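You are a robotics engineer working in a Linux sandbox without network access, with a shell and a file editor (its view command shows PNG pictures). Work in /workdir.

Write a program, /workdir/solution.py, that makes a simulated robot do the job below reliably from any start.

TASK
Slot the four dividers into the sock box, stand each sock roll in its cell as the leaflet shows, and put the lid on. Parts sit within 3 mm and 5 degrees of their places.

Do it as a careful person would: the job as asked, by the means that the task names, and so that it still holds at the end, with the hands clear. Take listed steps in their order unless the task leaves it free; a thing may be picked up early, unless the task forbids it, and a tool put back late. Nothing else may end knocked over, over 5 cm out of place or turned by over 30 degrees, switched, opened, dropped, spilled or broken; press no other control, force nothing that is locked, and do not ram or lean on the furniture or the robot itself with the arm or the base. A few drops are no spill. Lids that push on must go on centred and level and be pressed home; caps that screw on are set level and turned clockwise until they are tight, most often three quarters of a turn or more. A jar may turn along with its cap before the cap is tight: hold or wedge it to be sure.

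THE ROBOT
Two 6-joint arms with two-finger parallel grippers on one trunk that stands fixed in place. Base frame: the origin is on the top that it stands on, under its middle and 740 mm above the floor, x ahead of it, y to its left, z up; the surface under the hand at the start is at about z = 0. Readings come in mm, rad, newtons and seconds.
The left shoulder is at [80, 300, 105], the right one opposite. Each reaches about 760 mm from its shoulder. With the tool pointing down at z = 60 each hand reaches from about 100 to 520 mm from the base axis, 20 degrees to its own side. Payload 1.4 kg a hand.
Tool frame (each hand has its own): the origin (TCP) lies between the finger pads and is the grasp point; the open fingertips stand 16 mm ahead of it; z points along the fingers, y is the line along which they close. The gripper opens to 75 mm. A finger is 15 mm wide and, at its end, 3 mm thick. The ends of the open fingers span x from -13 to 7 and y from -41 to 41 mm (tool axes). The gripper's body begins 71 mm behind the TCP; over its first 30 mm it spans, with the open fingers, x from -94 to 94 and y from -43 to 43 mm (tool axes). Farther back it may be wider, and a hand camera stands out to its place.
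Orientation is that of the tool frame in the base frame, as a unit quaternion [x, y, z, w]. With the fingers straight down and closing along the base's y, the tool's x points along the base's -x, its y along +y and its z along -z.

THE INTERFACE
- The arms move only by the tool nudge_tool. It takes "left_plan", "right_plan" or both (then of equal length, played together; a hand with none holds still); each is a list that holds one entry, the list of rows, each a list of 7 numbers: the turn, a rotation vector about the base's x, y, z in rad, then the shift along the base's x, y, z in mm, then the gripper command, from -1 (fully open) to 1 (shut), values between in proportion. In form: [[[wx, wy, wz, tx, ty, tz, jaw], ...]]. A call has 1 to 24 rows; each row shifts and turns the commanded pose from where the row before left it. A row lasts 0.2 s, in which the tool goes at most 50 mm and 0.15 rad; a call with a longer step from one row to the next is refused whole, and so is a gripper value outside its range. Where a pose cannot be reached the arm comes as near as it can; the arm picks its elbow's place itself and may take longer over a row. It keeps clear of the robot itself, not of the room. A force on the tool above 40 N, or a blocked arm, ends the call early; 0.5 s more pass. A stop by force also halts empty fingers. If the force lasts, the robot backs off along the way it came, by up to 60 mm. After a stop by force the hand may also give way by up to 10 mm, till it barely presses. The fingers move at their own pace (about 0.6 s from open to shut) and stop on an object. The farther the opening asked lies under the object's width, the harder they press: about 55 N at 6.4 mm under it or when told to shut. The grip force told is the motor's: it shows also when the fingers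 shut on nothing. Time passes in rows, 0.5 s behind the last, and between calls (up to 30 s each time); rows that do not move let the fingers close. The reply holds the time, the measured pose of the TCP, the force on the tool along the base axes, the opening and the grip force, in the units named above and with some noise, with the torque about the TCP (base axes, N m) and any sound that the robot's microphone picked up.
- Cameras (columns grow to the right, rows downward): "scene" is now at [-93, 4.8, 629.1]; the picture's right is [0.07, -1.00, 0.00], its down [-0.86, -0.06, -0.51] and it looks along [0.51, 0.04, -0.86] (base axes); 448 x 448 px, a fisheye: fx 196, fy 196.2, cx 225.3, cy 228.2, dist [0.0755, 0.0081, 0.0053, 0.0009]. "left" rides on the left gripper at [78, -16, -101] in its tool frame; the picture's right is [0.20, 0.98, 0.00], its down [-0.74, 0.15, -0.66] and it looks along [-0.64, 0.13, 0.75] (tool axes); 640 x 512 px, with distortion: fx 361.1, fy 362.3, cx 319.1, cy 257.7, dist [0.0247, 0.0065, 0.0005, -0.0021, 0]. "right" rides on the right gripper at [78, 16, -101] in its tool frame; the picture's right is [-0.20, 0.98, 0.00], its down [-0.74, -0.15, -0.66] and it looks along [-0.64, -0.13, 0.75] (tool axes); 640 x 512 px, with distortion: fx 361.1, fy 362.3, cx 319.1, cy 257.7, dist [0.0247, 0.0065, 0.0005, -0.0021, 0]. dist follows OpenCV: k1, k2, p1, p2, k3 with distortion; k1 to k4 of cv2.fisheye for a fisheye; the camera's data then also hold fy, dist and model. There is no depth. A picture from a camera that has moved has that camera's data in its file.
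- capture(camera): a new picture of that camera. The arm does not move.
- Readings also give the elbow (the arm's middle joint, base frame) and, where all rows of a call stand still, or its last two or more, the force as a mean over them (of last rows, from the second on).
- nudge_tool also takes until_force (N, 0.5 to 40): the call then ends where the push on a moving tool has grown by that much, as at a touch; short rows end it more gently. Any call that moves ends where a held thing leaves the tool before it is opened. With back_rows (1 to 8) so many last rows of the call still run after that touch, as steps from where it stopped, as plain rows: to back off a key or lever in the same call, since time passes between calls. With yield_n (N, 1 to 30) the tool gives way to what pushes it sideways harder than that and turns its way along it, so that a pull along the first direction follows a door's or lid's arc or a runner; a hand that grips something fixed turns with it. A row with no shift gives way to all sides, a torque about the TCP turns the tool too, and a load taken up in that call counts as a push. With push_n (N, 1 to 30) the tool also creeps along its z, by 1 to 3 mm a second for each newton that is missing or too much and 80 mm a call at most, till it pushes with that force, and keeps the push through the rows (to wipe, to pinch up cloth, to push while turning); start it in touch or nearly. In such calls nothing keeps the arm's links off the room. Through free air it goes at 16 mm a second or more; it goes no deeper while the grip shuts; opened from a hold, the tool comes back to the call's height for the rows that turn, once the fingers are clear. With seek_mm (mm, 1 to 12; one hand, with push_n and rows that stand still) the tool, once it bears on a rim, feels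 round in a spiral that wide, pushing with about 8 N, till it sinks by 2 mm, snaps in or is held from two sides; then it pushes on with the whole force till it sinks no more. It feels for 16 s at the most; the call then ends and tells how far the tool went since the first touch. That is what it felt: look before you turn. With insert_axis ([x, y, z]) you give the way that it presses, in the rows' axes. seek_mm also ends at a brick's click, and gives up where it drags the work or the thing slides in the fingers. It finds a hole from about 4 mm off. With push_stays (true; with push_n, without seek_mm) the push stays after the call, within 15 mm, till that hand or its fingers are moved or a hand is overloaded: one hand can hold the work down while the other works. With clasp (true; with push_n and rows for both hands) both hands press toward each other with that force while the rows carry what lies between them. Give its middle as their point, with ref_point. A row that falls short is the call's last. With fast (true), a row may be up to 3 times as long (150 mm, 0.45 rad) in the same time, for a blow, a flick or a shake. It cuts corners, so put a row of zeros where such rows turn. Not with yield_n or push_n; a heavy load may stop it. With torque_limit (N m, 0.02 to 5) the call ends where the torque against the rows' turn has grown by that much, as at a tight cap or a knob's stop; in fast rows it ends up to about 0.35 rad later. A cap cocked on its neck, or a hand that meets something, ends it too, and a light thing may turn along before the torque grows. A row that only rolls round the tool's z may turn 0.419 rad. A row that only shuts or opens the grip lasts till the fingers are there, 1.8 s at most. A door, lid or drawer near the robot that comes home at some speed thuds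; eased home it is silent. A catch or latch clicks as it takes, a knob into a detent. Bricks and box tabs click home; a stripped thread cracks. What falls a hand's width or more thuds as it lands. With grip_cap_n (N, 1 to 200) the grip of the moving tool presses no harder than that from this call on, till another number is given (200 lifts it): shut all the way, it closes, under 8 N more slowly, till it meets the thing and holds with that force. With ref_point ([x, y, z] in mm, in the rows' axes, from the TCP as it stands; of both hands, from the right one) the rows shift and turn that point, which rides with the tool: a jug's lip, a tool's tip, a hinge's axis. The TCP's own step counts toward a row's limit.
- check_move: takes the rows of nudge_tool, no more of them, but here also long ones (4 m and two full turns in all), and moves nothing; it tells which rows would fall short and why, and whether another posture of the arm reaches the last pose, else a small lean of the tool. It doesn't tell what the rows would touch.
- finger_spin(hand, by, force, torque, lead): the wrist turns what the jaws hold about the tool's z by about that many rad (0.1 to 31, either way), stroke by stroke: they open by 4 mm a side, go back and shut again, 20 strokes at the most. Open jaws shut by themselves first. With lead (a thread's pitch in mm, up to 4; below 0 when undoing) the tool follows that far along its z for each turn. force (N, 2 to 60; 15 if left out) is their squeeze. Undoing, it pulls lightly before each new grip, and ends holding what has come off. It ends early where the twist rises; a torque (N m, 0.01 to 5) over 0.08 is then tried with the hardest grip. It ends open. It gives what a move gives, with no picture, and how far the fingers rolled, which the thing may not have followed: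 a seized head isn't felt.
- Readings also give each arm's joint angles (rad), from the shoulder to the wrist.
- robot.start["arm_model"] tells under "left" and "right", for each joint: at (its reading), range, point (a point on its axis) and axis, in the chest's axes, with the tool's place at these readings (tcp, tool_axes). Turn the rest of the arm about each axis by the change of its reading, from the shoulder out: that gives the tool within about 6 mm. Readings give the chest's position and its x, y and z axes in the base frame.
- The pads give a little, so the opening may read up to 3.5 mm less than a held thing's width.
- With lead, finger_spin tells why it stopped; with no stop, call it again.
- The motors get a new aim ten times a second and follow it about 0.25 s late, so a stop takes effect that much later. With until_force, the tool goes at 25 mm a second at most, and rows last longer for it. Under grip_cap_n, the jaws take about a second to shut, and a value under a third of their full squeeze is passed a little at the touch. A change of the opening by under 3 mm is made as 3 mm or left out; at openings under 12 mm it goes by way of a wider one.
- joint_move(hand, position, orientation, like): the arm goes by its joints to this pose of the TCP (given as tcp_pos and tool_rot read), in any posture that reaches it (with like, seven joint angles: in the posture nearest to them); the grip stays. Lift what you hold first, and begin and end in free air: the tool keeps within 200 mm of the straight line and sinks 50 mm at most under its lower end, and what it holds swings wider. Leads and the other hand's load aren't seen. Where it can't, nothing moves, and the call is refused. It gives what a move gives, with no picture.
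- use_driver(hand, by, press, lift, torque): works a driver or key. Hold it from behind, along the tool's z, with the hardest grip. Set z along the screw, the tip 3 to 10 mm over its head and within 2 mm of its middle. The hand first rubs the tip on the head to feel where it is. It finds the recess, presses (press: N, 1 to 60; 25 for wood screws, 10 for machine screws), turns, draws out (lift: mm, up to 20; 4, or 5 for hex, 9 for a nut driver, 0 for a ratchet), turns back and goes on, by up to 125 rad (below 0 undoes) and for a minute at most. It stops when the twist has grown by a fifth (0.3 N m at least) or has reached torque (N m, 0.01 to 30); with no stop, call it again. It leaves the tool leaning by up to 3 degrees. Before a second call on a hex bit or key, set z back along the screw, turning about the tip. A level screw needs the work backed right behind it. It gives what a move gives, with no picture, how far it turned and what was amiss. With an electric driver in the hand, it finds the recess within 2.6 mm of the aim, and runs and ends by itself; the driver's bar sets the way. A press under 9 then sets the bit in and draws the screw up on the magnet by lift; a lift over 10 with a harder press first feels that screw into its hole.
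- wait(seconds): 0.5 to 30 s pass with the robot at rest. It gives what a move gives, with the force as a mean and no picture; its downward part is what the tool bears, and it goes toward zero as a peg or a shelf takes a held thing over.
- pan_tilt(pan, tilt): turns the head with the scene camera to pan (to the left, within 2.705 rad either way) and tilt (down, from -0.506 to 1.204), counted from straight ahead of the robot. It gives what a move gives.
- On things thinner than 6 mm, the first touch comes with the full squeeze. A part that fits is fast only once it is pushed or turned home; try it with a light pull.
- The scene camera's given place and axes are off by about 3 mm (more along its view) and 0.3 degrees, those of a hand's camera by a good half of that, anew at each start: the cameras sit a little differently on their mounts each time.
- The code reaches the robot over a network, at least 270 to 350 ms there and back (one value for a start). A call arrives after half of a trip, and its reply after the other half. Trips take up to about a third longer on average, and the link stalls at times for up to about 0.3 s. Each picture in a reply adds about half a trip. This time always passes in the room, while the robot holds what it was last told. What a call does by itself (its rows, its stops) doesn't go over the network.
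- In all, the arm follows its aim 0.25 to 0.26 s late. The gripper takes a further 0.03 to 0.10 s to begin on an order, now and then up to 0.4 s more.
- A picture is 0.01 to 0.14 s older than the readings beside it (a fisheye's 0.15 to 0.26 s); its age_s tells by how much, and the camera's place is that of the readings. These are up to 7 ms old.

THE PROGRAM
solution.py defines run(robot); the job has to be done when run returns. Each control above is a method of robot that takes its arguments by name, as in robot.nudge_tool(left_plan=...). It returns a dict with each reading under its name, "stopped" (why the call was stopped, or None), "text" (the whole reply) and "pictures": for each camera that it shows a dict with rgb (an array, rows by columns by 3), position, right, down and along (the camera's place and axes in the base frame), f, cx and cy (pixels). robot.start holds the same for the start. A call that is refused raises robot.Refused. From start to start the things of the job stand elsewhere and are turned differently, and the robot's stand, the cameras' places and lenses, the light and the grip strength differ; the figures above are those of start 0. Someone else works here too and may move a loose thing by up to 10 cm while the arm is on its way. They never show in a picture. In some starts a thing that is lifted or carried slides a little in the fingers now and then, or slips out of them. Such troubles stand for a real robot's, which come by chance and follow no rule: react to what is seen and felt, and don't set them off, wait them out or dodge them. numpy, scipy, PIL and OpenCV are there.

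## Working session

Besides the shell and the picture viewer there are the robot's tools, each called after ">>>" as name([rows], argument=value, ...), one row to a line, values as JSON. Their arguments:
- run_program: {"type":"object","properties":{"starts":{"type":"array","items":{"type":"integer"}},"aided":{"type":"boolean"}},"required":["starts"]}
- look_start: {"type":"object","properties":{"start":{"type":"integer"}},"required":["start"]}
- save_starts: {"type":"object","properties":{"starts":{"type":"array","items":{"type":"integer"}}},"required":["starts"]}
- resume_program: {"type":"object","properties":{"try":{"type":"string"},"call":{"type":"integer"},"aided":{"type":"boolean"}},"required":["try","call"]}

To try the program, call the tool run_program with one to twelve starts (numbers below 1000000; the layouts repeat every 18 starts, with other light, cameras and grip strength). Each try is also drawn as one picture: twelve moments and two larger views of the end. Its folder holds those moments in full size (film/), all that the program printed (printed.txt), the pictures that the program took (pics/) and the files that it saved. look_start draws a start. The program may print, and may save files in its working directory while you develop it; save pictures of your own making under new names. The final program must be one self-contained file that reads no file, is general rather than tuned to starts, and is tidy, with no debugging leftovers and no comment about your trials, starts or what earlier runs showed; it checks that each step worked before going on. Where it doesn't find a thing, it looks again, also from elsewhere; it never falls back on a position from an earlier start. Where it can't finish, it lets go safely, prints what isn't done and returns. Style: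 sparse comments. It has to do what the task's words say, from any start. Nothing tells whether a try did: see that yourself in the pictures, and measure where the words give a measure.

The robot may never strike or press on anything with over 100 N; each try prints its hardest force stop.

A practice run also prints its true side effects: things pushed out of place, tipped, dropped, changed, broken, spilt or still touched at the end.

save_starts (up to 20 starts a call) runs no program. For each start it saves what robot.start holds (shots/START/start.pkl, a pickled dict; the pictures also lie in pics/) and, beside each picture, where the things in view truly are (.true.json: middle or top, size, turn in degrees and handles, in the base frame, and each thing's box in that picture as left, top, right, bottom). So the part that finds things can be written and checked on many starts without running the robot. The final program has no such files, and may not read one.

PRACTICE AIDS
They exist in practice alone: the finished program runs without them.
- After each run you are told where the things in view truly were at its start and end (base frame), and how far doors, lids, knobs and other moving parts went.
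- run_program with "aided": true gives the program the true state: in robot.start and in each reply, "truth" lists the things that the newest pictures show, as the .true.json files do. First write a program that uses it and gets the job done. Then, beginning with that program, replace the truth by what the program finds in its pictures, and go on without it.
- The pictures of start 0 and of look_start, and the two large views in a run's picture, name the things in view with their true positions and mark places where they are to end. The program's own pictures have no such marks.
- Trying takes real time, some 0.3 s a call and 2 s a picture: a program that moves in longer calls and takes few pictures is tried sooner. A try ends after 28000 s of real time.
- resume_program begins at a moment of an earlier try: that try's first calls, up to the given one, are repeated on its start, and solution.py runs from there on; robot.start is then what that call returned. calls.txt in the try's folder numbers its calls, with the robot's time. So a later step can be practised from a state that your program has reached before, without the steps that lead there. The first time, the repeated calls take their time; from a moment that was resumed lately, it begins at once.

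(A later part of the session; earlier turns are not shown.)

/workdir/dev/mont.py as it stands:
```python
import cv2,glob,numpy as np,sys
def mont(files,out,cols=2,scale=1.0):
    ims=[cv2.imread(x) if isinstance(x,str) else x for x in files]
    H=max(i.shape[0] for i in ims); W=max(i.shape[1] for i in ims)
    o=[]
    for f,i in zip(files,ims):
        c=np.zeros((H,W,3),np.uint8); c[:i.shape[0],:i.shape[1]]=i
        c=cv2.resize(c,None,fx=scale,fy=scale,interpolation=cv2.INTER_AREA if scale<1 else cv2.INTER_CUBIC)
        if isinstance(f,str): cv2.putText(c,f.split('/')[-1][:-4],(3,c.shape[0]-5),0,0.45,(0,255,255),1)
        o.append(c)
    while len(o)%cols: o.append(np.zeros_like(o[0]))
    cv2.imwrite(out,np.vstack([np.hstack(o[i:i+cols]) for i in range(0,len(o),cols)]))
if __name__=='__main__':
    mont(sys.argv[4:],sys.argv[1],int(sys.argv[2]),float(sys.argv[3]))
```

```bash
cd /workdir && wc -l src/*.py && cat src/b_arm.py
```

```text
  167 src/a_geom.py
  350 src/b_arm.py
  160 src/c_view.py
  346 src/d_find.py
   81 src/e_things.py
  763 src/f_job.py
   16 src/z_run.py
 1883 total


# ---------------------------------------------------------------- arms

LINK = 45.0


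class Solid:
    """A block about the frame T, widened by a radius."""

    def __init__(self, T, half, radius=0.0):
        self.T, self.back, self.half, self.radius = T, inv(T), np.array(half, float), radius

    def hull(self):
        P = grid(*[[-1, 0, 1]] * 3) * self.half
        return apply(self.T, (P[:, None] + ring(self.radius, 0, 8)).reshape(-1, 3))

    def gap(self, P):
        d = np.abs(apply(self.back, P)) - self.half
        a, b, c = np.moveaxis(d, -1, 0)
        flat = np.hypot(np.maximum(a, 0), np.maximum(b, 0)) + np.minimum(np.maximum(a, b), 0) - self.radius
        return np.hypot(np.maximum(flat, 0), np.maximum(c, 0)) + np.minimum(np.maximum(flat, c), 0)


def block(T, half, height, radius=0.0):
    return Solid(T @ frame(Z * height / 2), [*half, height / 2], radius)


def post(p, radius, height):
    return block(frame([p[0], p[1], 0]), [0, 0], height, radius)


MAST = [Solid(frame([-83, 0, 305], rot(-Y * 0.32)), [17, 15, 270]), block(frame(), [36, 36], 70), post([0, 0], 52, 40)]
KEEP_OFF = [Solid(frame([-72, 0, 305], rot(-Y * 0.32)), [4, 0, 285], 32), block(frame([-4, 0, 0]), [41, 41], 80),
            post([-4, 0], 34, 112), post([0, 0], 57, 52)]


def stand(base):
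    """An arm's foot and its plate."""
    return [post(base, 61, 120), block(frame(base - Y * 50 * np.sign(base[1])), [45, 61], 48)]


def link_points(P):
    """Points along the links, from the wrist to the shoulder."""
    return np.stack([P[:, 5], P[:, 4]] + [P[:, j] + s * (P[:, j - 1] - P[:, j]) for j in (3, 2) for s in np.arange(5) / 5] + [P[:, 1]], 1)


def hand_hulls(width):
    """Convex parts of the hand that its camera sees, in the tool frame."""
    tip = [[9, 0, 17], [9, 3, 17], [-5, 0, 17], [-5, 3, 17]]
    knee = [[9, 0, -13], [9, 8, -13], [-26, 0, -10], [-26, 8, -13]]
    root = [[10, 28, -52], [10, 28, -72], [10, 0, -72], [-62, 0, -62], [-62, 28, -62]]
    parts = [(np.array(P) + [0, width / 2, 0]) * [1, s, 1] for s in (1, -1) for P in (tip + knee, knee + root)]
    return parts + [grid([-60, 10], np.array([-38, 28]) + width / 2, [-63, -75]), grid([-90, 8], [-46, 46], [-70, -85])]


def hand_balls(width, side):
    """Rows of x, y, z and radius that fill the hand, in the tool frame."""
    finger = np.array([[6.5, 1.5, 14.5, 1.5], [-2.5, 1.5, 14.5, 1.5], [5.5, 2.5, 2, 2.5], [-11, 2.5, 2, 2.5], [4, 3.8, -12, 3.8],
                       [-9, 3.8, -12, 3.8], [-22, 3.8, -12, 3.8], [1, 7, -26, 7], [-15, 7, -26, 7], [-30, 7, -28, 7],
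                       [-2, 12, -45, 12], [-22, 12, -45, 12], [-42, 12, -48, 12], [-4, 14, -62, 14], [-48, 14, -62, 14]])
    finger[:, 1] += width / 2
    body = np.r_[np.c_[grid([-78, -52, -26, 0], [-30, 0, 30], [-86]), np.full(12, 17)],
                 np.c_[grid([-90], [-40, 40], [-76, -96]), np.full(4, 6)]]
    return np.r_[finger, finger * [1, -1, 1, 1], body, [[78, -16 * side, -101, 22], [45, -10 * side, -112, 16]]]


class Arm:
    # How far off may be: the joints' zeros, the tool's frame, the arm's foot, and each joint by its play.
    ERRORS = np.r_[np.array([0.5, 0.2, 0.5, 2, 2, 2, 0.3, 0.3, 0.3]) * DEG, 2, 2, 2, np.array([0.3, 1, 0.1]) * DEG, 7, 7, 2,
                   np.array([0.13, 0.13, 0.08, 0.16, 0.2, 0.1]) * DEG]
    SAG = 0.0019 * DEG  # of the shoulder, for each mm that the wrist stands out

    def __init__(self, robot, name, chest):
        self.robot, self.name, self.side = robot, name, 1 if name == 'left' else -1
        self.kin = Kinematics(robot.start['arm_model'][name], chest)
        self.read(robot.start)
        self.aim, self.sent, self.opening, self.adrift, self.calibrated = self.q, self.kin.pose(self.q), 75.0, False, False
        self.held, self.hold = None, None  # the thing in the fingers, and its frame in the tool's
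        self.stand, self.far_stand = stand(self.kin.base), stand(self.kin.base * [1, -1, 1])
        self.barred = []  # joint angles that the robot would not go to
        self.lag = np.array([[-2, -2, -4, -6, -7, -9], [2, 4, 2, 8, 7, 9]]) / 1000
        self.mount = inv(self.told) @ View(robot.start['pictures'][name]).T
        self.bias, self.doubt, self.seen_at = np.zeros(24), np.diag(self.ERRORS ** 2), self.q
        self.raised = self.kin.solve([tool_at(self.kin.base + [r, 0, z], 0, lean * DEG) for r, z, lean in
                                      ((270, 195, 15), (350, 215, 28), (200, 190, 10), (300, 260, 40), (430, 230, 40))])

    def read(self, reply):
        """Takes the readings; the tool's pose is told more finely than the joints."""
        name = self.name
        q = np.array(reply[name + '_joint angles'])[Kinematics.JOINTS]
        self.told = frame(reply[name + '_tcp_pos'], Rot.from_quat(reply[name + '_tool_rot']).as_matrix())
        weight = np.array([1000, 1000, 1000, 8, 8, 8])
        J = self.kin.jacobian(q) * weight[:, None]
        self.q = q + np.linalg.solve(J.T @ J + 800 ** 2 * np.eye(6), J.T @ (weight * untwist(inv(self.kin.pose(q)) @ self.told)))
        self.reply, self.width, self.force = reply, reply[name + '_width'], np.array(reply[name + '_wrist_force'])

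    def offset(self, q):
        wrist = self.kin.chain(np.nan_to_num(q))[1][:, 5] - self.kin.base
        return self.bias[:6] + self.bias[18:] + np.outer(self.SAG * np.hypot(wrist[:, 0], wrist[:, 1]), np.eye(6)[1])

    def foot(self):
        return frame(self.kin.base) @ twist(self.bias[12:18]) @ frame(-self.kin.base)

    def chain(self, q):
        """True tool frames and joint points, as far as the camera has shown them."""
        T, P, _ = self.kin.chain(q + self.offset(q))
        return self.foot() @ T @ twist(self.bias[6:12]), apply(self.foot(), P)

    def pose(self, q=None):
        return self.chain(self.q if q is None else q)[0][0]

    def solve(self, goals):
        q = self.kin.solve(inv(self.foot()) @ np.asarray(goals) @ inv(twist(self.bias[6:12])))
        return q - self.offset(q - self.offset(q))

    def effect(self):
        """Twist of the camera for each error."""
        J = self.kin.jacobian(self.q)
        return adjoint(inv(self.mount)) @ np.c_[J, np.eye(6), adjoint(inv(self.pose()) @ frame(self.kin.base)), J]

    def camera(self):
        """The camera's frame and its covariance; the joints' play is known only near where it was last seen."""
        keep = np.r_[np.ones(18), np.full(6, np.exp(-np.linalg.norm(self.q - self.seen_at) / 0.5 - 0.05))]
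        self.bias, self.seen_at = self.bias * keep, self.q
        self.doubt = self.doubt * np.outer(keep, keep) + np.diag((1 - keep ** 2) * self.ERRORS ** 2)
        return self.pose() @ self.mount, self.effect() @ self.doubt @ self.effect().T

    def learn(self, error, C):
        """Takes in by what twist the camera was seen to be off."""
        H = self.effect()
        gain = self.doubt @ H.T @ np.linalg.inv(H @ self.doubt @ H.T + C)
        self.bias = self.bias + gain @ error
        self.doubt = self.doubt - gain @ H @ self.doubt

    def forget(self, T, C):
        """Allows for the frame T, which the arm goes by, to be off by the covariance C."""
        A = adjoint(shifted(T, -self.kin.base))
        self.doubt[12:18, 12:18] += A @ C @ A.T
        self.calibrated = False

    def centre(self, y):
        """Moves the tool's frame sideways to where the pads were seen to meet."""
        self.bias[10] += y
        self.mount, self.hold = shifted(self.mount, -Y * y), shifted(self.hold, -Y * y)

    def gaps(self, q, solids, width=None):
        """For rows of joint angles: the least gap of arm and load to the robot or the solids, and the height of hand and load."""
        def parts(T, P):
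            return np.einsum('nij,kj->nki', T[:, :3, :3], balls[:, :3]) + T[:, None, :3, 3], link_points(P)

        def least(solids, hand, links, pad=0.0):
            points, radii = np.concatenate([hand, links], 1), np.r_[balls[:, 3] + pad, np.full(links.shape[1], LINK)]
            return [(solid.gap(points) - radii).min(1) for solid in solids]

        q, balls = np.nan_to_num(q), hand_balls(self.opening if width is None else width, self.side)
        if self.held:
            balls = np.r_[balls, np.c_[apply(self.hold, self.held.balls[:, :3]), self.held.balls[:, 3]]]
        hand, links = parts(*self.kin.chain(q)[:2])  # the robot keeps clear of itself by its readings
        own = np.linalg.norm(hand[:, :, None] - links[:, None, -6:], axis=3).min(2) - LINK - 3
        gaps = [(own - balls[:, 3]).min(1)] + least(self.stand + self.far_stand, hand, links[:, :0]) + least(KEEP_OFF, hand, links)
        gaps += [150 * (np.linalg.norm(q - at, axis=1) - 0.15) for at in self.barred if np.linalg.norm(self.q - at) > 0.3]
        hand, links = parts(*self.chain(q))
        gaps += [links[..., 2].min(1) - LINK] + least(solids, hand, links[:, :-1], 0.1 * np.maximum(-40 - balls[:, 2], 0))
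        return np.c_[np.min(gaps, 0), (hand[..., 2] - balls[:, 3]).min(1)]

    def body(self):
        """The arm as solids."""
        T, P = self.chain(self.q)
        links = [Solid(frame(p), [0, 0, LINK], LINK) for p in link_points(P)[0]]
        return links + self.stand + [Solid(T[0] @ frame([0, 0, -55]), [100, 60, 75])]

    def send(self, aims):
        """Plays a row for each of the aimed joint angles. The robot rounds rows, so what is cut off goes into the next."""
        rows = []
        for T in self.kin.chain(aims)[0]:
            turn, shift = rotvec(T[:3, :3] @ self.sent[:3, :3].T).round(4), (T - self.sent)[:3, 3].round(1)
            self.sent = frame(self.sent[:3, 3] + shift, rot(turn) @ self.sent[:3, :3])
            rows.append([*turn.tolist(), *shift.tolist(), float(1 - self.opening / 37.5)])
        self.aim = aims[-1]
        for i in range(0, len(rows), 24):
            self.read(self.robot.nudge_tool(**{self.name + '_plan': [rows[i:i + 24]]}))
            if short := 'out of reach' in self.reply['text']:
                self.barred.append(aims[min(np.linalg.norm(aims - self.q, axis=1).argmin() + 1, len(aims) - 1)])
            if self.reply['stopped'] or short:
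                self.aim, self.sent, self.adrift = self.q, self.kin.pose(self.q), True
                raise Trouble(f"{self.name} arm stopped: {self.reply['stopped'] or 'out of reach'}")
            if self.dropped():
                raise Trouble(f'the {self.held} has left the fingers')

    def dropped(self):
        return self.held and self.width < self.held.width / 2 - 0.5

    def steps(self, a, b, pace):
        """Joint angles from a to b, so close that the tool goes about pace mm from one to the next."""
        T = self.kin.chain(np.linspace(a, b, 9))[0]
        way = np.linalg.norm(np.diff(T[:, :3, 3], axis=0), axis=1).max()
        turn = np.linalg.norm(rotvec(T[1:, :3, :3] @ T[:-1, :3, :3].transpose(0, 2, 1)), axis=1).max()
        return np.linspace(a, b, 1 + max(1, int(np.ceil(8 * max(way, 310 * turn) / pace))))[1:]

    def follow(self, path, pace=40.0, learn=0.2):
        """Follows joint angles, aiming past each by what friction holds the joint back."""
        aims, at, way = [self.aim], self.q, np.zeros(6)
        for q in path:
            go = np.abs(q - at) > 0.0007
            way = np.where(go, np.sign(q - at), way)
            aims += list(self.steps(aims[-1], np.where(go, q - np.where(way > 0, *self.lag), aims[-1]), pace))
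            at = np.where(go, q, at)
        ease = [aims[-1] + (aims[-2] - aims[-1]) * s for s in (0.4, 0.1, 0, 0)]
        self.send(aims[1:-1] + ease)
        miss = np.clip(self.q - self.aim - np.where(way > 0, *self.lag), -0.006, 0.006) * (way != 0)
        self.lag += learn * miss * np.array([np.where(way > 0, 1, 0.3), np.where(way > 0, 0.3, 1)])

    def glide(self, goal, pace=15.0, learn=0.2):
        """Goes straight to a pose."""
        T = self.pose()
        d = untwist(inv(T) @ goal)
        n = int(max(np.linalg.norm(d[3:]), 310 * np.linalg.norm(d[:3])) / pace * 1.1) + 1
        path = self.solve([T @ twist(d * (k + 1) / n) for k in range(n)])
        if self.kin.margin(path).min() < -0.01:
            raise Trouble(f'{self.name} arm cannot reach')
        self.follow(path, min(2 * pace + 6, 42), learn)

    def sink(self, goal, heights, give, learn=0.0):
        """Goes down to a pose by steps, till something holds it back by more than give; returns the height that is left."""
        left = heights[0]
        for height in heights:
            height = max(height, left - give - 1.5)
            self.glide(shifted(goal, Z * height), 3, learn)
            left = (self.pose() - goal)[2, 3]
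            if left > height + give or self.force[2] > 25:
                break
        return left

    def settle(self, goal, point=(0, 0, 0), near=0.7, turn=0.006, tries=5):
        """Creeps to a pose; the big joints make up, at the point, for steps that are too fine for the wrist."""
        for _ in range(tries):
            e = untwist(inv(self.pose()) @ goal)
            off = e[3:] + np.cross(e[:3], point)
            if np.linalg.norm(off) < near and np.linalg.norm(e[:3]) < turn:
                break
            J = self.kin.jacobian(self.q)
            dq = np.linalg.solve(J, e)
            dq[3:] *= np.abs(dq[3:]) > 0.6 * turn
            J = J[3:] + np.cross(J[:3].T, point).T
            dq[:3] = np.linalg.solve(J[:, :3], off - J[:, 3:] @ dq[3:])
            self.follow([self.q + np.clip(dq, -0.1, 0.1)], 8, 0.4)

    def way_up(self, T, height, back=0.0):
        """Joint angles that rise from a pose; they tip the tool and draw it in no more than the reach asks for."""
        radial = (T[:3, 3] - self.kin.base) * [1, 1, 0]
        out, behind, draw = unit(radial), unit(np.cross(Z, T[:3, 1])), np.clip(0.75 * (np.linalg.norm(radial) - 250), -75, 150)
        for tip in sorted(np.arange(-21, 31, 3) * DEG, key=abs):
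            q = self.solve([frame(T[:3, 3] + Z * height * s + (behind * back - out * tip * draw) * s ** 2,
                                  rot(np.cross(out, Z) * tip * s ** 2) @ T[:3, :3]) for s in np.linspace(0, 1, 7)])
            if self.kin.margin(q).min() > 0.02:
                return self.veer(q, np.maximum(np.linspace(0, height, 7) + min(T[2, 3] - ROLL_H - 21, 0), 0))
        raise Trouble(f'{self.name} arm cannot reach')

    def veer(self, q, rise):
        """Swings rising joint angles away from the mast, where it overhangs them."""
        swings = np.arange(-4, 5)
        ways = [q + np.outer(rise * swing / 2000, np.eye(6)[0]) for swing in swings]
        return ways[np.argmax([np.minimum(self.gaps(way, [])[:, 0], 12).sum() for way in ways] - np.abs(swings))]

    def rise(self, height=95.0):
        """Goes up till hand and load are that high."""
        missing = height - self.gaps([self.q], [])[0, 1]
        if missing > 3:
            self.follow(self.way_up(self.pose(), missing)[1:], 20)

    def travel(self, goal, solids):
        """Goes to joint angles above the rolls, by way of raised poses or a random search where the straight way is blocked."""
        start, known = self.q, {}
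        ends = self.gaps([start, goal], solids) - 2

        def free(a, b, gain=45):
            if (key := (a.tobytes(), b.tobytes(), gain)) not in known:
                q = self.steps(a, b, 10)
                need = np.minimum(*(end + np.outer(np.linalg.norm(q - at, axis=1), [gain, 45]) for end, at in zip(ends, (start, goal))))
                known[key] = (self.gaps(q, solids) >= np.minimum(need, [15, 15 + ROLL_H])).all()
            return known[key]

        def vias(raised, *ends):
            return [np.r_[a[0], raised[1:5], b[5]] for a, b in ends]

        middle, ways = (start + goal) / 2, [[]]
        for q in self.raised:
            ways += [vias(q, (a, a)) for a in (middle, start, goal)]
            ways += [vias(q, (start, start), (goal, goal)), vias(q, (start, start), (start, goal), (goal, goal)),
                     vias(q, (start, start), (goal, start), (goal, goal)),
                     vias(q, (start, start), (start, 0 * q), (goal, 0 * q), (goal, goal))]
            ways += [vias(q, (start, start)) + vias(p, (goal, goal)) for p in self.raised]
        ways = sorted(([start, *way, goal] for way in ways), key=lambda way: np.linalg.norm(np.diff(way, axis=0), axis=1).sum())
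        way = next((way[1:] for way in ways if all(free(a, b) for a, b in zip(way, way[1:]))), None)
        self.follow(way or self.search(start, goal, lambda a, b: free(a, b, 8)))
        if self.adrift:
            with suppress(self.robot.Refused):
                self.read(self.robot.joint_move(hand=self.name, position=self.sent[:3, 3].tolist(),
                                                like=self.reply[self.name + '_joint angles'],
                                                orientation=Rot.from_matrix(self.sent[:3, :3]).as_quat().tolist()))
                self.adrift = False

    def search(self, start, goal, free):
        """A way between joint angles: trees of free steps grow from both ends till they meet."""
        def nearest(tree, q):
            return min(tree, key=lambda way: np.linalg.norm(way[-1] - q))

        trees, rng = ([[start]], [[goal]]), np.random.default_rng(0)
        steep = max(-0.6, *self.chain(np.array([start, goal]))[0][:, 2, 2] + 0.2)
        for k in range(3000):
            target = np.clip(rng.normal((start + goal) / 2, np.abs(start - goal) / 2 + 0.4),
                             self.kin.low + [0.1, 0.1, 0.4, 0.1, 0.1, 0.1], self.kin.high - 0.1)
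            way = nearest(trees[k % 2], target)
            q = way[-1] + unit(target - way[-1]) * min(0.35, np.linalg.norm(target - way[-1]))
            if self.pose(q)[2, 2] < steep and free(way[-1], q):
                trees[k % 2].append(way + [q])
                other = nearest(trees[1 - k % 2], q)
                if free(q, other[-1]):
                    way, short = (way + [q] + other[::-1])[::-1 if k % 2 else 1], []
                    while len(way) > 1:
                        way = way[next((i for i in range(len(way) - 1, 1, -1) if free(way[0], way[i])), 1):]
                        short.append(way[0])
                    return short
        raise Trouble(f'no free way for the {self.name} arm')

    def grip(self, opening):
        """The fingers shake the arm toward its aim, so the aim is first brought to where it stands."""
        self.send([self.q - self.lag.mean(0)] * 2)
        self.opening = opening
        self.send([self.aim] * 3)

    def look(self, picture, table):
        view = View(picture, table)
        view.T, view.C = self.camera()
        for P in hand_hulls(self.width):
            view.hide(apply(inv(self.mount), P), 6)
        return view

    def fix(self, view, model, T):
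        """Corrects the arm's pose and the view's by a thing that stands at T."""
        A = adjoint(inv(view.T) @ T)
        back = np.linalg.inv(A)
        fit = Fit(view, model, T, back @ view.C @ back.T + spread(0.15, 0.7), 50 if view.C[2, 2] > DEG ** 2 / 4 else 25)
        if fit.hits >= 25 and fit.share > 0.55 and fit.strain < 45:
            C = np.linalg.inv(fit.H + np.linalg.inv(spread(30, 300)))
            self.learn(-A @ C @ fit.pull, A @ (C + spread(0.05, 0.2)) @ A.T)
            view.T, view.C = self.pose() @ self.mount, self.effect() @ self.doubt @ self.effect().T
            fit.good = True
        return fit
```

```bash
cd /workdir && cat src/f_job.py | sed -n 1,420p
```

```text
# ---------------------------------------------------------------- the job

SLOTS = [(Divider, 'long', upright([s * PITCH[0] / 2, 0, FLOOR], np.pi / 2)) for s in (1, -1)]
SLOTS += [(Divider, 'short', upright([0, s * PITCH[1] / 2, FLOOR])) for s in (-1, 1)]
CELLS = [frame(p) for p in level(grid([1, 0, -1], [1, 0, -1]) * PITCH, FLOOR)]
COVER = (Lid, 'box', frame(Z * (RIM - LID_PLUG)))
GROUND = level(MAP, 0)
# A fallen divider's frames, but for its roll, where the left hand gives it to the right one and where it gets it back.
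MEET = upright([360, 160, 141], -110 * DEG), upright([376, 76, 176], -98 * DEG) @ frame(R=rot(-Y * 20 * DEG))


class NoView(Trouble):
    """The arm cannot get its camera there."""


class Job:
    def __init__(self, robot):
        self.robot, self.rng, self.setbacks = robot, np.random.default_rng(0), 0
        self.left, self.right = self.arms = [Arm(robot, name, np.array([0, 0, 105.0])) for name in ('left', 'right')]
        self.box = self.sheet = self.plan = None
        self.parts, self.fixtures, self.samples, self.box_lost = [], [], {}, True

    # ---- the room

    def loose(self, kind):
        return [part for part in self.parts if isinstance(part, kind) and part.seat is None]

    def seated(self, place):
        return next((part for part in self.parts if part.seat is not None and np.allclose(part.seat[:3, 3], place[:3, 3])), None)

    def replace(self, old, new=()):
        self.parts = [part for part in self.parts if part not in old] + list(new)

    def other(self, arm):
        return self.right if arm is self.left else self.left

    def things(self, *but):
        solids = MAST + self.fixtures + ([] if self.box is None else border(self.box, WALL, RIM))
        return solids + [solid for part in self.parts if part not in but for solid in part.solids()]

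    def solids(self, arm, but=None):
        return self.other(arm).body() + self.things(but, arm.held)

    def vary(self, n):
        """Costs that lead to other choices after a setback."""
        return self.rng.random(n) * 8 * self.setbacks

    def park(self, arm):
        if np.abs(arm.q[0] + 125 * DEG) > 0.1:
            for raised in arm.raised[[2, 4]] if self.sheet is None else arm.raised[[4]]:
                arm.travel(np.r_[-125 * DEG, raised[1:]], self.solids(arm))

    def travel(self, arm, q):
        self.park(self.other(arm))
        arm.travel(q, self.solids(arm))

    def survey(self):
        """Looks over the table with the arms out of the way."""
        for pan, tilt in np.roll([(0.3, 1.0), (0.6, 0.9), (0.0, 1.1)], -(self.setbacks // 2), 0).tolist():
            for arm in self.arms:
                self.park(arm)
            self.robot.pan_tilt(pan=pan, tilt=tilt)
            view = View(self.robot.capture(camera='scene')['pictures']['scene'])
            colour = np.median(view.sample(view.rgb, grid(np.arange(60, 260, 8), np.arange(-200, 150, 8), [0]))[0], 0)
            view.balance(colour)
            view.cover(MAST + self.left.body() + self.right.body())
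            if self.box_lost and (T := find_box(view)) is not None:
                self.set_box(T)
            if self.box is None:
                continue
            view.cover([block(self.box, BOX, RIM)])
            if self.sheet is None and (T := find_sheet(view, self.box)) is not None:
                wall = self.box @ frame(X * (apply(inv(self.box) @ T, Z * SHEET[1])[0] + 545))
                self.sheet, self.fixtures = T, [Solid(T @ frame([20, 0, SHEET[1] / 2]), [20, *SHEET / 2]), Solid(wall, [500, 3000, 3000])]
            if not self.seated(COVER[2]) and (T := find_lid(view)) is not None:
                self.replace(self.loose(Lid), [Lid('box', T)])
            lids = [part.solids()[0] for part in self.parts if isinstance(part, Lid)]
            if self.sheet is not None and lids:
                break
        else:
            raise Trouble('box, lid or leaflet not found')
        wood = [block(self.box, BOX, RIM), *lids]
        limit = apply(inv(self.box), GROUND)[..., 0] < (inv(self.box) @ self.sheet)[0, 3] + 100
        self.top = table_top(view, limit, np.min([solid.gap(GROUND) for solid in [*wood, post([0, 0], 70, 1)]], 0) < 40)
        view.cover(lids + [Solid(self.sheet @ frame(Z * SHEET[1] / 2), [0, *SHEET / 2])])
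        far = np.linalg.norm(MAP - self.box[:2, 3], axis=2) / 2000
        self.rack = GROUND[self.top][(rack_hints(view) - far)[self.top].argmax()]
        self.hints = roll_hints(view) - far
        self.unseen = self.top & (apply(inv(self.sheet), GROUND)[..., 0] < -20) & (wood[0].gap(GROUND + Z * 5) > 20)
        for roll in self.loose(Roll):
            self.unseen &= np.linalg.norm(GROUND - roll.T[:3, 3], axis=2) > 45
        for arm in self.arms:
            self.samples.setdefault(arm.name, [colour])

    def set_box(self, T):
        if self.box is not None:
            T = T @ upright([0, 0, 0], np.pi * (T[:3, 0] @ self.box[:3, 0] < 0))
            for arm in self.arms:
                arm.forget(T, flat(1.5, 7))
            for part in self.parts:
                if part.seat is not None:
                    part.T = T @ inv(self.box) @ part.T
        self.box, self.box_lost = T, False

    # ---- the hands' cameras

    def look(self, arm, need_box=False):
        """Takes a picture, and from it what it shows of the box and the rolls."""
        samples, held = self.samples[arm.name], arm.held
        view = arm.look(self.robot.capture(camera=arm.name)['pictures'][arm.name], np.median(samples, 0))
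        view.bare = view.free.copy()
        view.cover(MAST + self.other(arm).body() + arm.stand)
        if held:
            held.T = arm.pose() @ arm.hold
            view.cover(held.opaque(), 10)
        P = GROUND[::3, ::3][self.top[::3, ::3]]
        P = P[(block(self.box, BOX, RIM).gap(P + Z) > 60) & (np.linalg.norm(P - view.T[:3, 3], axis=1) < 450)]
        colour, free = view.sample(view.rgb, P)
        grey = free & (np.abs(view.sample(view.tone, P)[0]) < [0.8, 0.2, 0.2]).all(1)
        if grey.sum() > 20 and not isinstance(held, Lid):
            samples += list(colour[grey][::8])
            view.balance(np.median(samples, 0))
        if held or not self.seated(COVER[2]):
            if not arm.fix(view, box_edges, self.box).good and need_box:
                self.box_lost = True
                raise Trouble('the box is not where it was')
        if not held:
            self.note_rolls(view)
        return view

    def note_rolls(self, view):
        free, view.free = view.free, view.bare.copy()
        view.cover([block(self.box @ frame(Z * ROLL_H), BOX, RIM - ROLL_H),
                    Solid(self.sheet @ frame(Z * 185), [0, SHEET[0] / 2, 115]), MAST[0]])
        others = [block(self.box, BOX, RIM), block(self.sheet @ frame(R=rot(-Y * SHEET_LEAN)) @ frame(X * 200), [200, SHEET[0] / 2], 10)]
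        view.cover([lid.solids()[1] for lid in self.loose(Lid)], 4)
        eye, seen = view.T[:3, 3], []
        for p, score, tone in spirals(view, frame(level(eye + unit(view.T[:3, 2] * [1, 1, 0]) * 120, ROLL_H)), 280):
            if min(tone_gap(tone, name) for name in SOCKS) < 4 and min(solid.gap(level(p, 5)) for solid in others) > ROLL_R / 2:
                near = [roll for roll in self.loose(Roll) if np.linalg.norm((roll.T[:3, 3] - p)[:2]) < 40]
                if any(roll in seen for roll in near):
                    continue
                roll = near[0] if near else Roll(None, None)
                roll.T, roll.tones, roll.score = frame(level(p, 0)), (*roll.tones, tone), max(score, roll.score)
                self.replace(near, [roll])
                seen.append(roll)
        sight = cv2.erode(view.free & free, np.ones((75, 75)), borderValue=0)

        def plain(P, reach):
            return view.sample(sight, level(P, ROLL_H))[0] * (np.linalg.norm(level(P, ROLL_H) - eye, axis=-1) < reach) > 0

        self.replace([roll for roll in self.loose(Roll) if roll not in seen and plain(roll.T[None, :3, 3], 260)[0]])
        self.unseen &= ~plain(GROUND, 330)
        view.free, view.rolls = free, seen

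    def view(self, arm, P, yaw=None, dist=280, angle=26, need_box=False):
        """Looks at a point from about that far, along about that yaw."""
        if yaw is None:
            yaw = np.arctan2(*(P - arm.kin.base)[1::-1])
        options = grid(np.arange(-180, 180, 12), np.arange(0, 46, 5), [0.8, 0.9, 1, 1.12, 1.25])
        options = options[np.argsort(np.abs(options - [0, 10, 1]) @ [1, 0.5, 100] + 10 * self.vary(len(options)))]
        sight = dist * np.array([-np.sin(angle * DEG), 0.1 * arm.side, np.cos(angle * DEG)])
        self.park(self.other(arm))
        arm.opening = 0.0 if arm.held else 75.0
        for batch in np.array_split(options, 15):
            poses = [tool_at([0, 0, 0], yaw + turn * DEG, lean * DEG) for turn, lean, _ in batch]
            q = arm.solve([shifted(T, P - apply(T, arm.mount[:3, 3] + k * sight)) for T, k in zip(poses, batch[:, 2])])
            good = (arm.kin.margin(q) > 0.06) & (arm.gaps(q, self.solids(arm)) > [18, ROLL_H + 18]).all(1)
            if good.any():
                self.travel(arm, q[good.argmax()])
                return self.look(arm, need_box)
        raise NoView(f'no view for the {arm.name} arm')

    def calibrate(self, arm):
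        """Learns where the arm truly is, from several views of the box."""
        if not arm.calibrated:
            P = apply(self.box, [0, 0, RIM])
            P -= unit((P - arm.kin.base) * [1, 1, 0]) * np.clip(np.linalg.norm(P - arm.kin.base) - 480, 0, 100)
            for turn in (-5, 50, -60):
                self.view(arm, P, np.arctan2(*(P - arm.kin.base)[1::-1]) + turn * DEG, need_box=True)
            arm.calibrated = True

    def read_leaflet(self):
        if not self.setbacks:
            self.survey()
        self.calibrate(self.left)
        for turn, dist in ((0, 300), (15, 340), (-15, 270)):
            self.plan = read_panel(self.view(self.left, apply(self.sheet, PANEL), yaw_of(self.sheet) + turn * DEG, dist, 20), self.sheet)
            if self.plan:
                return
        self.sheet = None
        raise Trouble('cannot read the leaflet')

    # ---- taking and setting down

    def rate(self, arm, poses, lift, solids, width):
        """What each pose of the tool costs, if it is also to rise straight from there."""
        q, up = arm.solve(poses), arm.solve([shifted(T, Z * lift) for T in poses])
        margin = np.minimum(arm.kin.margin(q), arm.kin.margin(up))
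        cost, good = np.full(len(q), np.inf), margin > 0.04
        if good.any():
            overhead = arm.gaps((q + (up - q) * 30 / lift)[good], [], width)[:, 0] + 3
            gap = np.minimum((arm.gaps(q[good], solids, width) - [0, 5]).min(1), overhead)
            cost[good] = np.where(gap > 0.5, 60 * np.exp(-gap / 4) + 40 * np.exp(-margin[good] / 0.12)
                                  + 3 * np.abs(q[good, 4:]).sum(1), np.inf)
            cost[good] += sum(40 * np.exp(-2 * np.linalg.norm(q[good] - at, axis=1)) for at in arm.barred)
        return cost

    def choose(self, arm, part, T, final=True):
        """To set a part down at T: the cost, the tool's frame in the part's and the turn of T that suit the arm best."""
        self.park(self.other(arm))
        best, solids, ends = (np.inf, None, None), self.solids(arm, part), part.turned(T)
        for lean in part.leans:
            if abs(lean) / 2 < best[0]:
                costs, grasps = zip(*part.grasps(lean * DEG, final))
                costs = abs(lean) / 2 + self.vary(len(costs)) + costs
                costs += self.rate(arm, [part.T @ G for G in grasps], 15, solids, part.opening)
                pairs = [(k, E) for k in np.argsort(costs)[:max(3, 40 // len(ends))] if costs[k] < best[0] for E in ends]
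                if pairs:
                    total = costs[[k for k, _ in pairs]] + self.rate(arm, [E @ grasps[k] for k, E in pairs],
                                                                     part.lift if final else 15, solids, part.width + 9)
                    k, E = pairs[total.argmin()]
                    best = min(best, (total.min(), grasps[k], E), key=lambda b: b[0])
        return best

    def locate(self, part, view):
        if isinstance(part, Roll):
            found = part in view.rolls
        else:
            fit = fit_along(view, part.edges, part.T, spread([0.4, 0.4, 2], [8, 8 if isinstance(part, Lid) else 4, 3]))
            if found := fit.hits > 40 and fit.share > 0.65:
                part.T = levelled(fit.T, fit.T[2, 3])
        if not found:
            self.forget(part)
            raise Trouble(f'the {part} is not where it was')

    def hover(self, arm, part, G):
        """Goes to where the camera sees what the tool would grasp."""
        arm.opening = min(part.opening + 35, 75.0)
        options = [arm.way_up(part.T @ G, 60, back)[-1] for back in (25, 12, 0, -15)]
        self.travel(arm, options[np.minimum(arm.gaps(options, self.solids(arm))[:, 0], 8).argmax()])

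    def take(self, arm, part, T, final=True):
        """Grasps a part so that it can be set down at T, and returns T as it has to be turned for that."""
        for _ in range(6):
            cost, G, end = self.choose(arm, part, T, final)
            if final and cost > 58 and self.relay(part, T, cost - 12):
                continue
            if G is None:
                break
            before = part.T
            self.hover(arm, part, G)
            self.locate(part, self.look(arm))
            moved = np.linalg.norm((part.T - before)[:3, 3])
            if moved < 12 and self.rate(arm, [part.T @ G], 15, self.solids(arm, part), part.opening)[0] < np.inf:
                self.grasp(arm, part, G)
                return end
        raise Trouble(f'no grasp on the {part}')

    def approach(self, arm, T, opening):
        way = arm.way_up(T, 30)
        arm.grip(opening)
        arm.glide(arm.pose(way[-1]))
        arm.settle(arm.pose(way[-1]), near=1.5, turn=0.012)
        arm.follow(way[-3::-2], 12)
        arm.settle(T, near=0.8, turn=0.008)

    def grasp(self, arm, part, G):
        self.approach(arm, part.T @ G, part.opening)
        self.close(arm, part, G, part.width)
        part.taken = G

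    def close(self, arm, part, G, width):
        arm.grip(0.0)
        if abs(arm.width + 1 - width) > 1.5 + width / 12:
            arm.grip(min(max(arm.width, width) + 11, 75.0))
            raise Trouble(f'the {part} is not in the fingers')
        if part.seat is None:
            part.origin = part.T
        arm.held, arm.hold, part.fallen, part.checked = part, inv(arm.pose()) @ part.T, None, False
        if isinstance(part, Divider):
            arm.hold = twist(untwist(arm.hold @ G) * [0, 1, 0, 1, 0, 1]) @ inv(G)
        else:
            arm.hold[1, 3] -= apply(arm.hold, G[2, 3] * Z)[1]

    def release(self, arm):
        part = arm.held
        part.T = arm.pose() @ arm.hold
        arm.grip(arm.width + 10)
        arm.held = None
        arm.rise()

    def lift(self, arm, height=95.0):
        """Goes up. A divider is turned askew as soon as it can be, or it would jam between the walls."""
        if isinstance(part := arm.held, Divider) and not part.lying:
            T = arm.pose() @ arm.hold
            foot = T[2, 3] + part.half * abs(T[2, 0])  # of the higher end
            if foot < 76 and block(self.box, BOX, RIM).gap(T[:3, 3]) < 0:
                for z in np.arange(foot + 5, 64, 5):
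                    arm.glide(levelled(T, z) @ inv(arm.hold), 4, 0)
                    if arm.force[2] < -7 and part.astray(arm.pose() @ arm.hold, levelled(T, z)) > 3:
                        arm.glide(T @ inv(arm.hold), 4, 0)
                        part.fallen = T
                        self.release(arm)
                        raise Trouble(f'the {part} jams and would lift the box')
                arm.glide(levelled(T, 70) @ self.askew(arm, T) @ inv(arm.hold), 10, 0)
            if T[2, 3] < 76:
                arm.glide(shifted(arm.pose(), Z * 15), 10, 0)
        arm.rise(height)

    def askew(self, arm, T):
        options = [upright([0, 0, 0], yaw * DEG) for yaw in (-15, 15)]
        return max(options, key=lambda R: arm.kin.margin(arm.solve([levelled(T, 92) @ R @ inv(arm.hold)]))[0])

    def in_hand(self, arm, model, C, over_box=False):
        """Measures how the held part sits in the fingers; C tells how it may have slid about them."""
        view, A = self.look(arm, over_box), adjoint(frame(inv(arm.hold)[:3, 3]))
        view.free, T, C = view.bare, arm.pose() @ arm.hold, A @ C @ A.T
        if (fit := Fit(view, model, T, C, 30)).share < 0.9 and not over_box:
            fit = max(fit, fit_along(view, model, T, 4 * C), key=lambda fit: fit.score)
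        if fit.share > 0.53:
            return inv(arm.pose()) @ fit.T
        if over_box:  # wood hardly shows against wood
            return arm.hold
        raise Trouble(f'the {arm.held} is not seen in the fingers')

    def carry(self, arm, end, above=5):
        """Sets the held part down, by feel for the height."""
        T = end @ inv(arm.hold)
        if np.linalg.norm((arm.pose() - T)[:2, 3]) > 15:
            self.lift(arm, 92)
            self.travel(arm, arm.way_up(T, 96 - end[2, 3])[-1])
            self.look(arm, arm.held.seat is not None)
        way = arm.way_up(shifted(T, Z * above), max((arm.pose() - T)[2, 3] - above, 0))
        arm.follow(way[-2::-1], 15)
        left = arm.sink(T, np.arange(above - 2.5, -8, -2.5), 1.5)
        arm.settle(shifted(T, Z * (left + 1.5)), arm.hold[:3, 3], 0.6, 0.008, 8)
        self.release(arm)

    def spots(self, part):
        """Free places near a part: for a divider along its own line, for a roll anywhere in good reach."""
        solids = self.solids(self.left, part) + self.left.stand + [block(self.box, BOX, RIM)]
        if not isinstance(part, Roll):
            spots = [part.T @ frame(X * d) for d in (70, -70)]
            return [T for T in spots if min(solid.gap(apply(T, part.balls[:, :3])).min() for solid in solids) > 15]
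        P = GROUND[::6, ::6][self.top[::6, ::6]]
        P = P[np.abs(np.linalg.norm(P - self.left.kin.base, axis=1) - 335) < 85]
        room = np.min([solid.gap(P + Z * 5) for solid in solids + [post(self.rack, 110, 20)]], 0) - ROLL_R
        cost = np.linalg.norm(P - part.T[:3, 3], axis=1) + 20 * np.maximum(45 - room, 0) + 3 * np.maximum(120 - P[:, 0], 0)
        return [frame(p) for p in P[room > 20][np.argsort(cost[room > 20])[:24:4]]]

    def relay(self, part, T, limit):
        """Lets either arm move a part to a spot from which the left one brings it to T, if each costs less than the limit."""
        origin, options = part.T, []
        for spot in self.spots(part):
            part.T = spot
            onward = self.choose(self.left, part, T)[0]
            part.T = origin
            options += [((self.choose(arm, part, spot, False)[0], onward), arm, spot) for arm in self.arms if onward < limit]
        costs, arm, spot = min(options, key=lambda option: sum(option[0]), default=([np.inf], None, None))
        if max(costs) < limit:
            self.calibrate(arm)
            self.carry(arm, self.take(arm, part, spot, False))
            part.T = levelled(part.T, spot[2, 3])
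        return max(costs) < limit

    # ---- dividers

    def find_dividers(self):
        T = upright(self.rack, yaw_of(self.box) + np.pi / 2)
        T = T @ upright([0, 0, 0], np.pi * (T[:3, 0] @ (self.rack - self.left.kin.base) < 0))
        views = []
        for x, y in ((0, 150), (-80, 70), (-30, 0), (-50, -60)):
            with suppress(NoView):
                views.append(self.view(self.left, apply(T, [x, y, TALL]), yaw_of(T), 280, 25))
        found = find_dividers(views, T, lambda P: block(self.box, BOX, RIM).gap(P) > 8)
        known = sorted(self.loose(Divider), key=lambda part: -min((np.linalg.norm((T - part.T)[:3, 3]) for _, T in found), default=0))
        for part in known:  # those that are not found again have been knocked over
            part.fallen = part.T
        self.replace(known)
        for part in [Divider(kind, T) for kind, T in found] + known:
            if sum(other.name == part.name for other in self.parts) < 2:
                self.parts.append(part)

    def pick_divider(self, name, T):
        if self.setbacks % 2 or not any(part.name == name for part in self.loose(Divider)):
            self.find_dividers()
        return min((part for part in self.loose(Divider) if part.name == name), default=None,
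                   key=lambda part: -1 if part.fallen is not None else self.choose(self.left, part, T)[0])

    def show_end(self, arm, q):
        """Swings the held divider from these joint angles till the camera sees its end against the bare table."""
        options = q + np.outer(sorted(np.arange(-90, 91, 5) * DEG, key=abs), np.eye(6)[0])
        T, end = arm.chain(options)[0], X * np.sign(arm.hold[0, 0]) * (arm.held.half - 10)
        eye, ends = (T @ arm.mount)[:, :3, 3], [(T @ arm.hold @ frame(end + Z * z))[:, :3, 3] for z in (0, TALL)]
        behind = np.array([eye + (P - eye) * (eye[:, 2:] - z) / (eye - P)[:, 2:] for P in ends for z in (5, 40, 75)])
        clear = np.min([solid.gap(behind).min(0) for solid in self.solids(arm) + [block(self.box, BOX, RIM), post(self.rack, 110, 20)]], 0)
        good = (arm.kin.margin(options) > 0.02) & (arm.gaps(options, self.solids(arm))[:, 0] > 12)
        self.travel(arm, options[np.where(good, np.minimum(clear, 12), -99).argmax()])

    def slot(self, arm, end):
        """Brings the held divider in askew, turns it into line and lowers it; it is kept in hand if it sticks."""
        def tool(height, turn=frame()):
            return levelled(end, height) @ turn @ inv(arm.hold)

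        part, slide = arm.held, spread([0.3, 2, 0.25], [3, 1.5, 2.5])
        mouth, edges = 55 if part.name == 'long' else 31, divider_edges(part.name, True)
        self.lift(arm, 86)
        askew = self.askew(arm, end)
        self.show_end(arm, arm.solve([tool(96, askew)])[0])
        arm.hold = self.in_hand(arm, edges, slide)
        arm.centre(apply(arm.hold, inv(arm.hold)[:3, 3] * [1, 0, 1])[1])
        self.travel(arm, arm.solve([tool(96, askew)])[0])
        hold = self.in_hand(arm, edges, slide, True)
        part.slid = not part.slid and np.linalg.norm(untwist(inv(arm.hold) @ hold)[:3]) > 2.4 * DEG
        if part.slid:
            arm.hold = hold
            return
```

```bash
cd /workdir && P=runs/066_start214/pics; python dev/mont.py /tmp/m214.png 3 0.65 $P/275_right.png $P/282_right.png $P/288_left.png $P/290_left.png $P/300_left.png $P/317_left.png $P/324_right.png $P/334_right.png $P/351_left.png; grep -n capture runs/066_start214/calls.txt | tail -12
```

```text
228:228 442.1 s capture
233:233 467.5 s capture
235:235 471.2 s capture
237:237 476.3 s capture
240:240 485.4 s capture
245:245 508.0 s capture
247:247 511.3 s capture
256:256 528.1 s capture
272:272 555.7 s capture
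278:278 604.4 s capture
287:287 627.1 s capture
303:303 673.0 s capture
```

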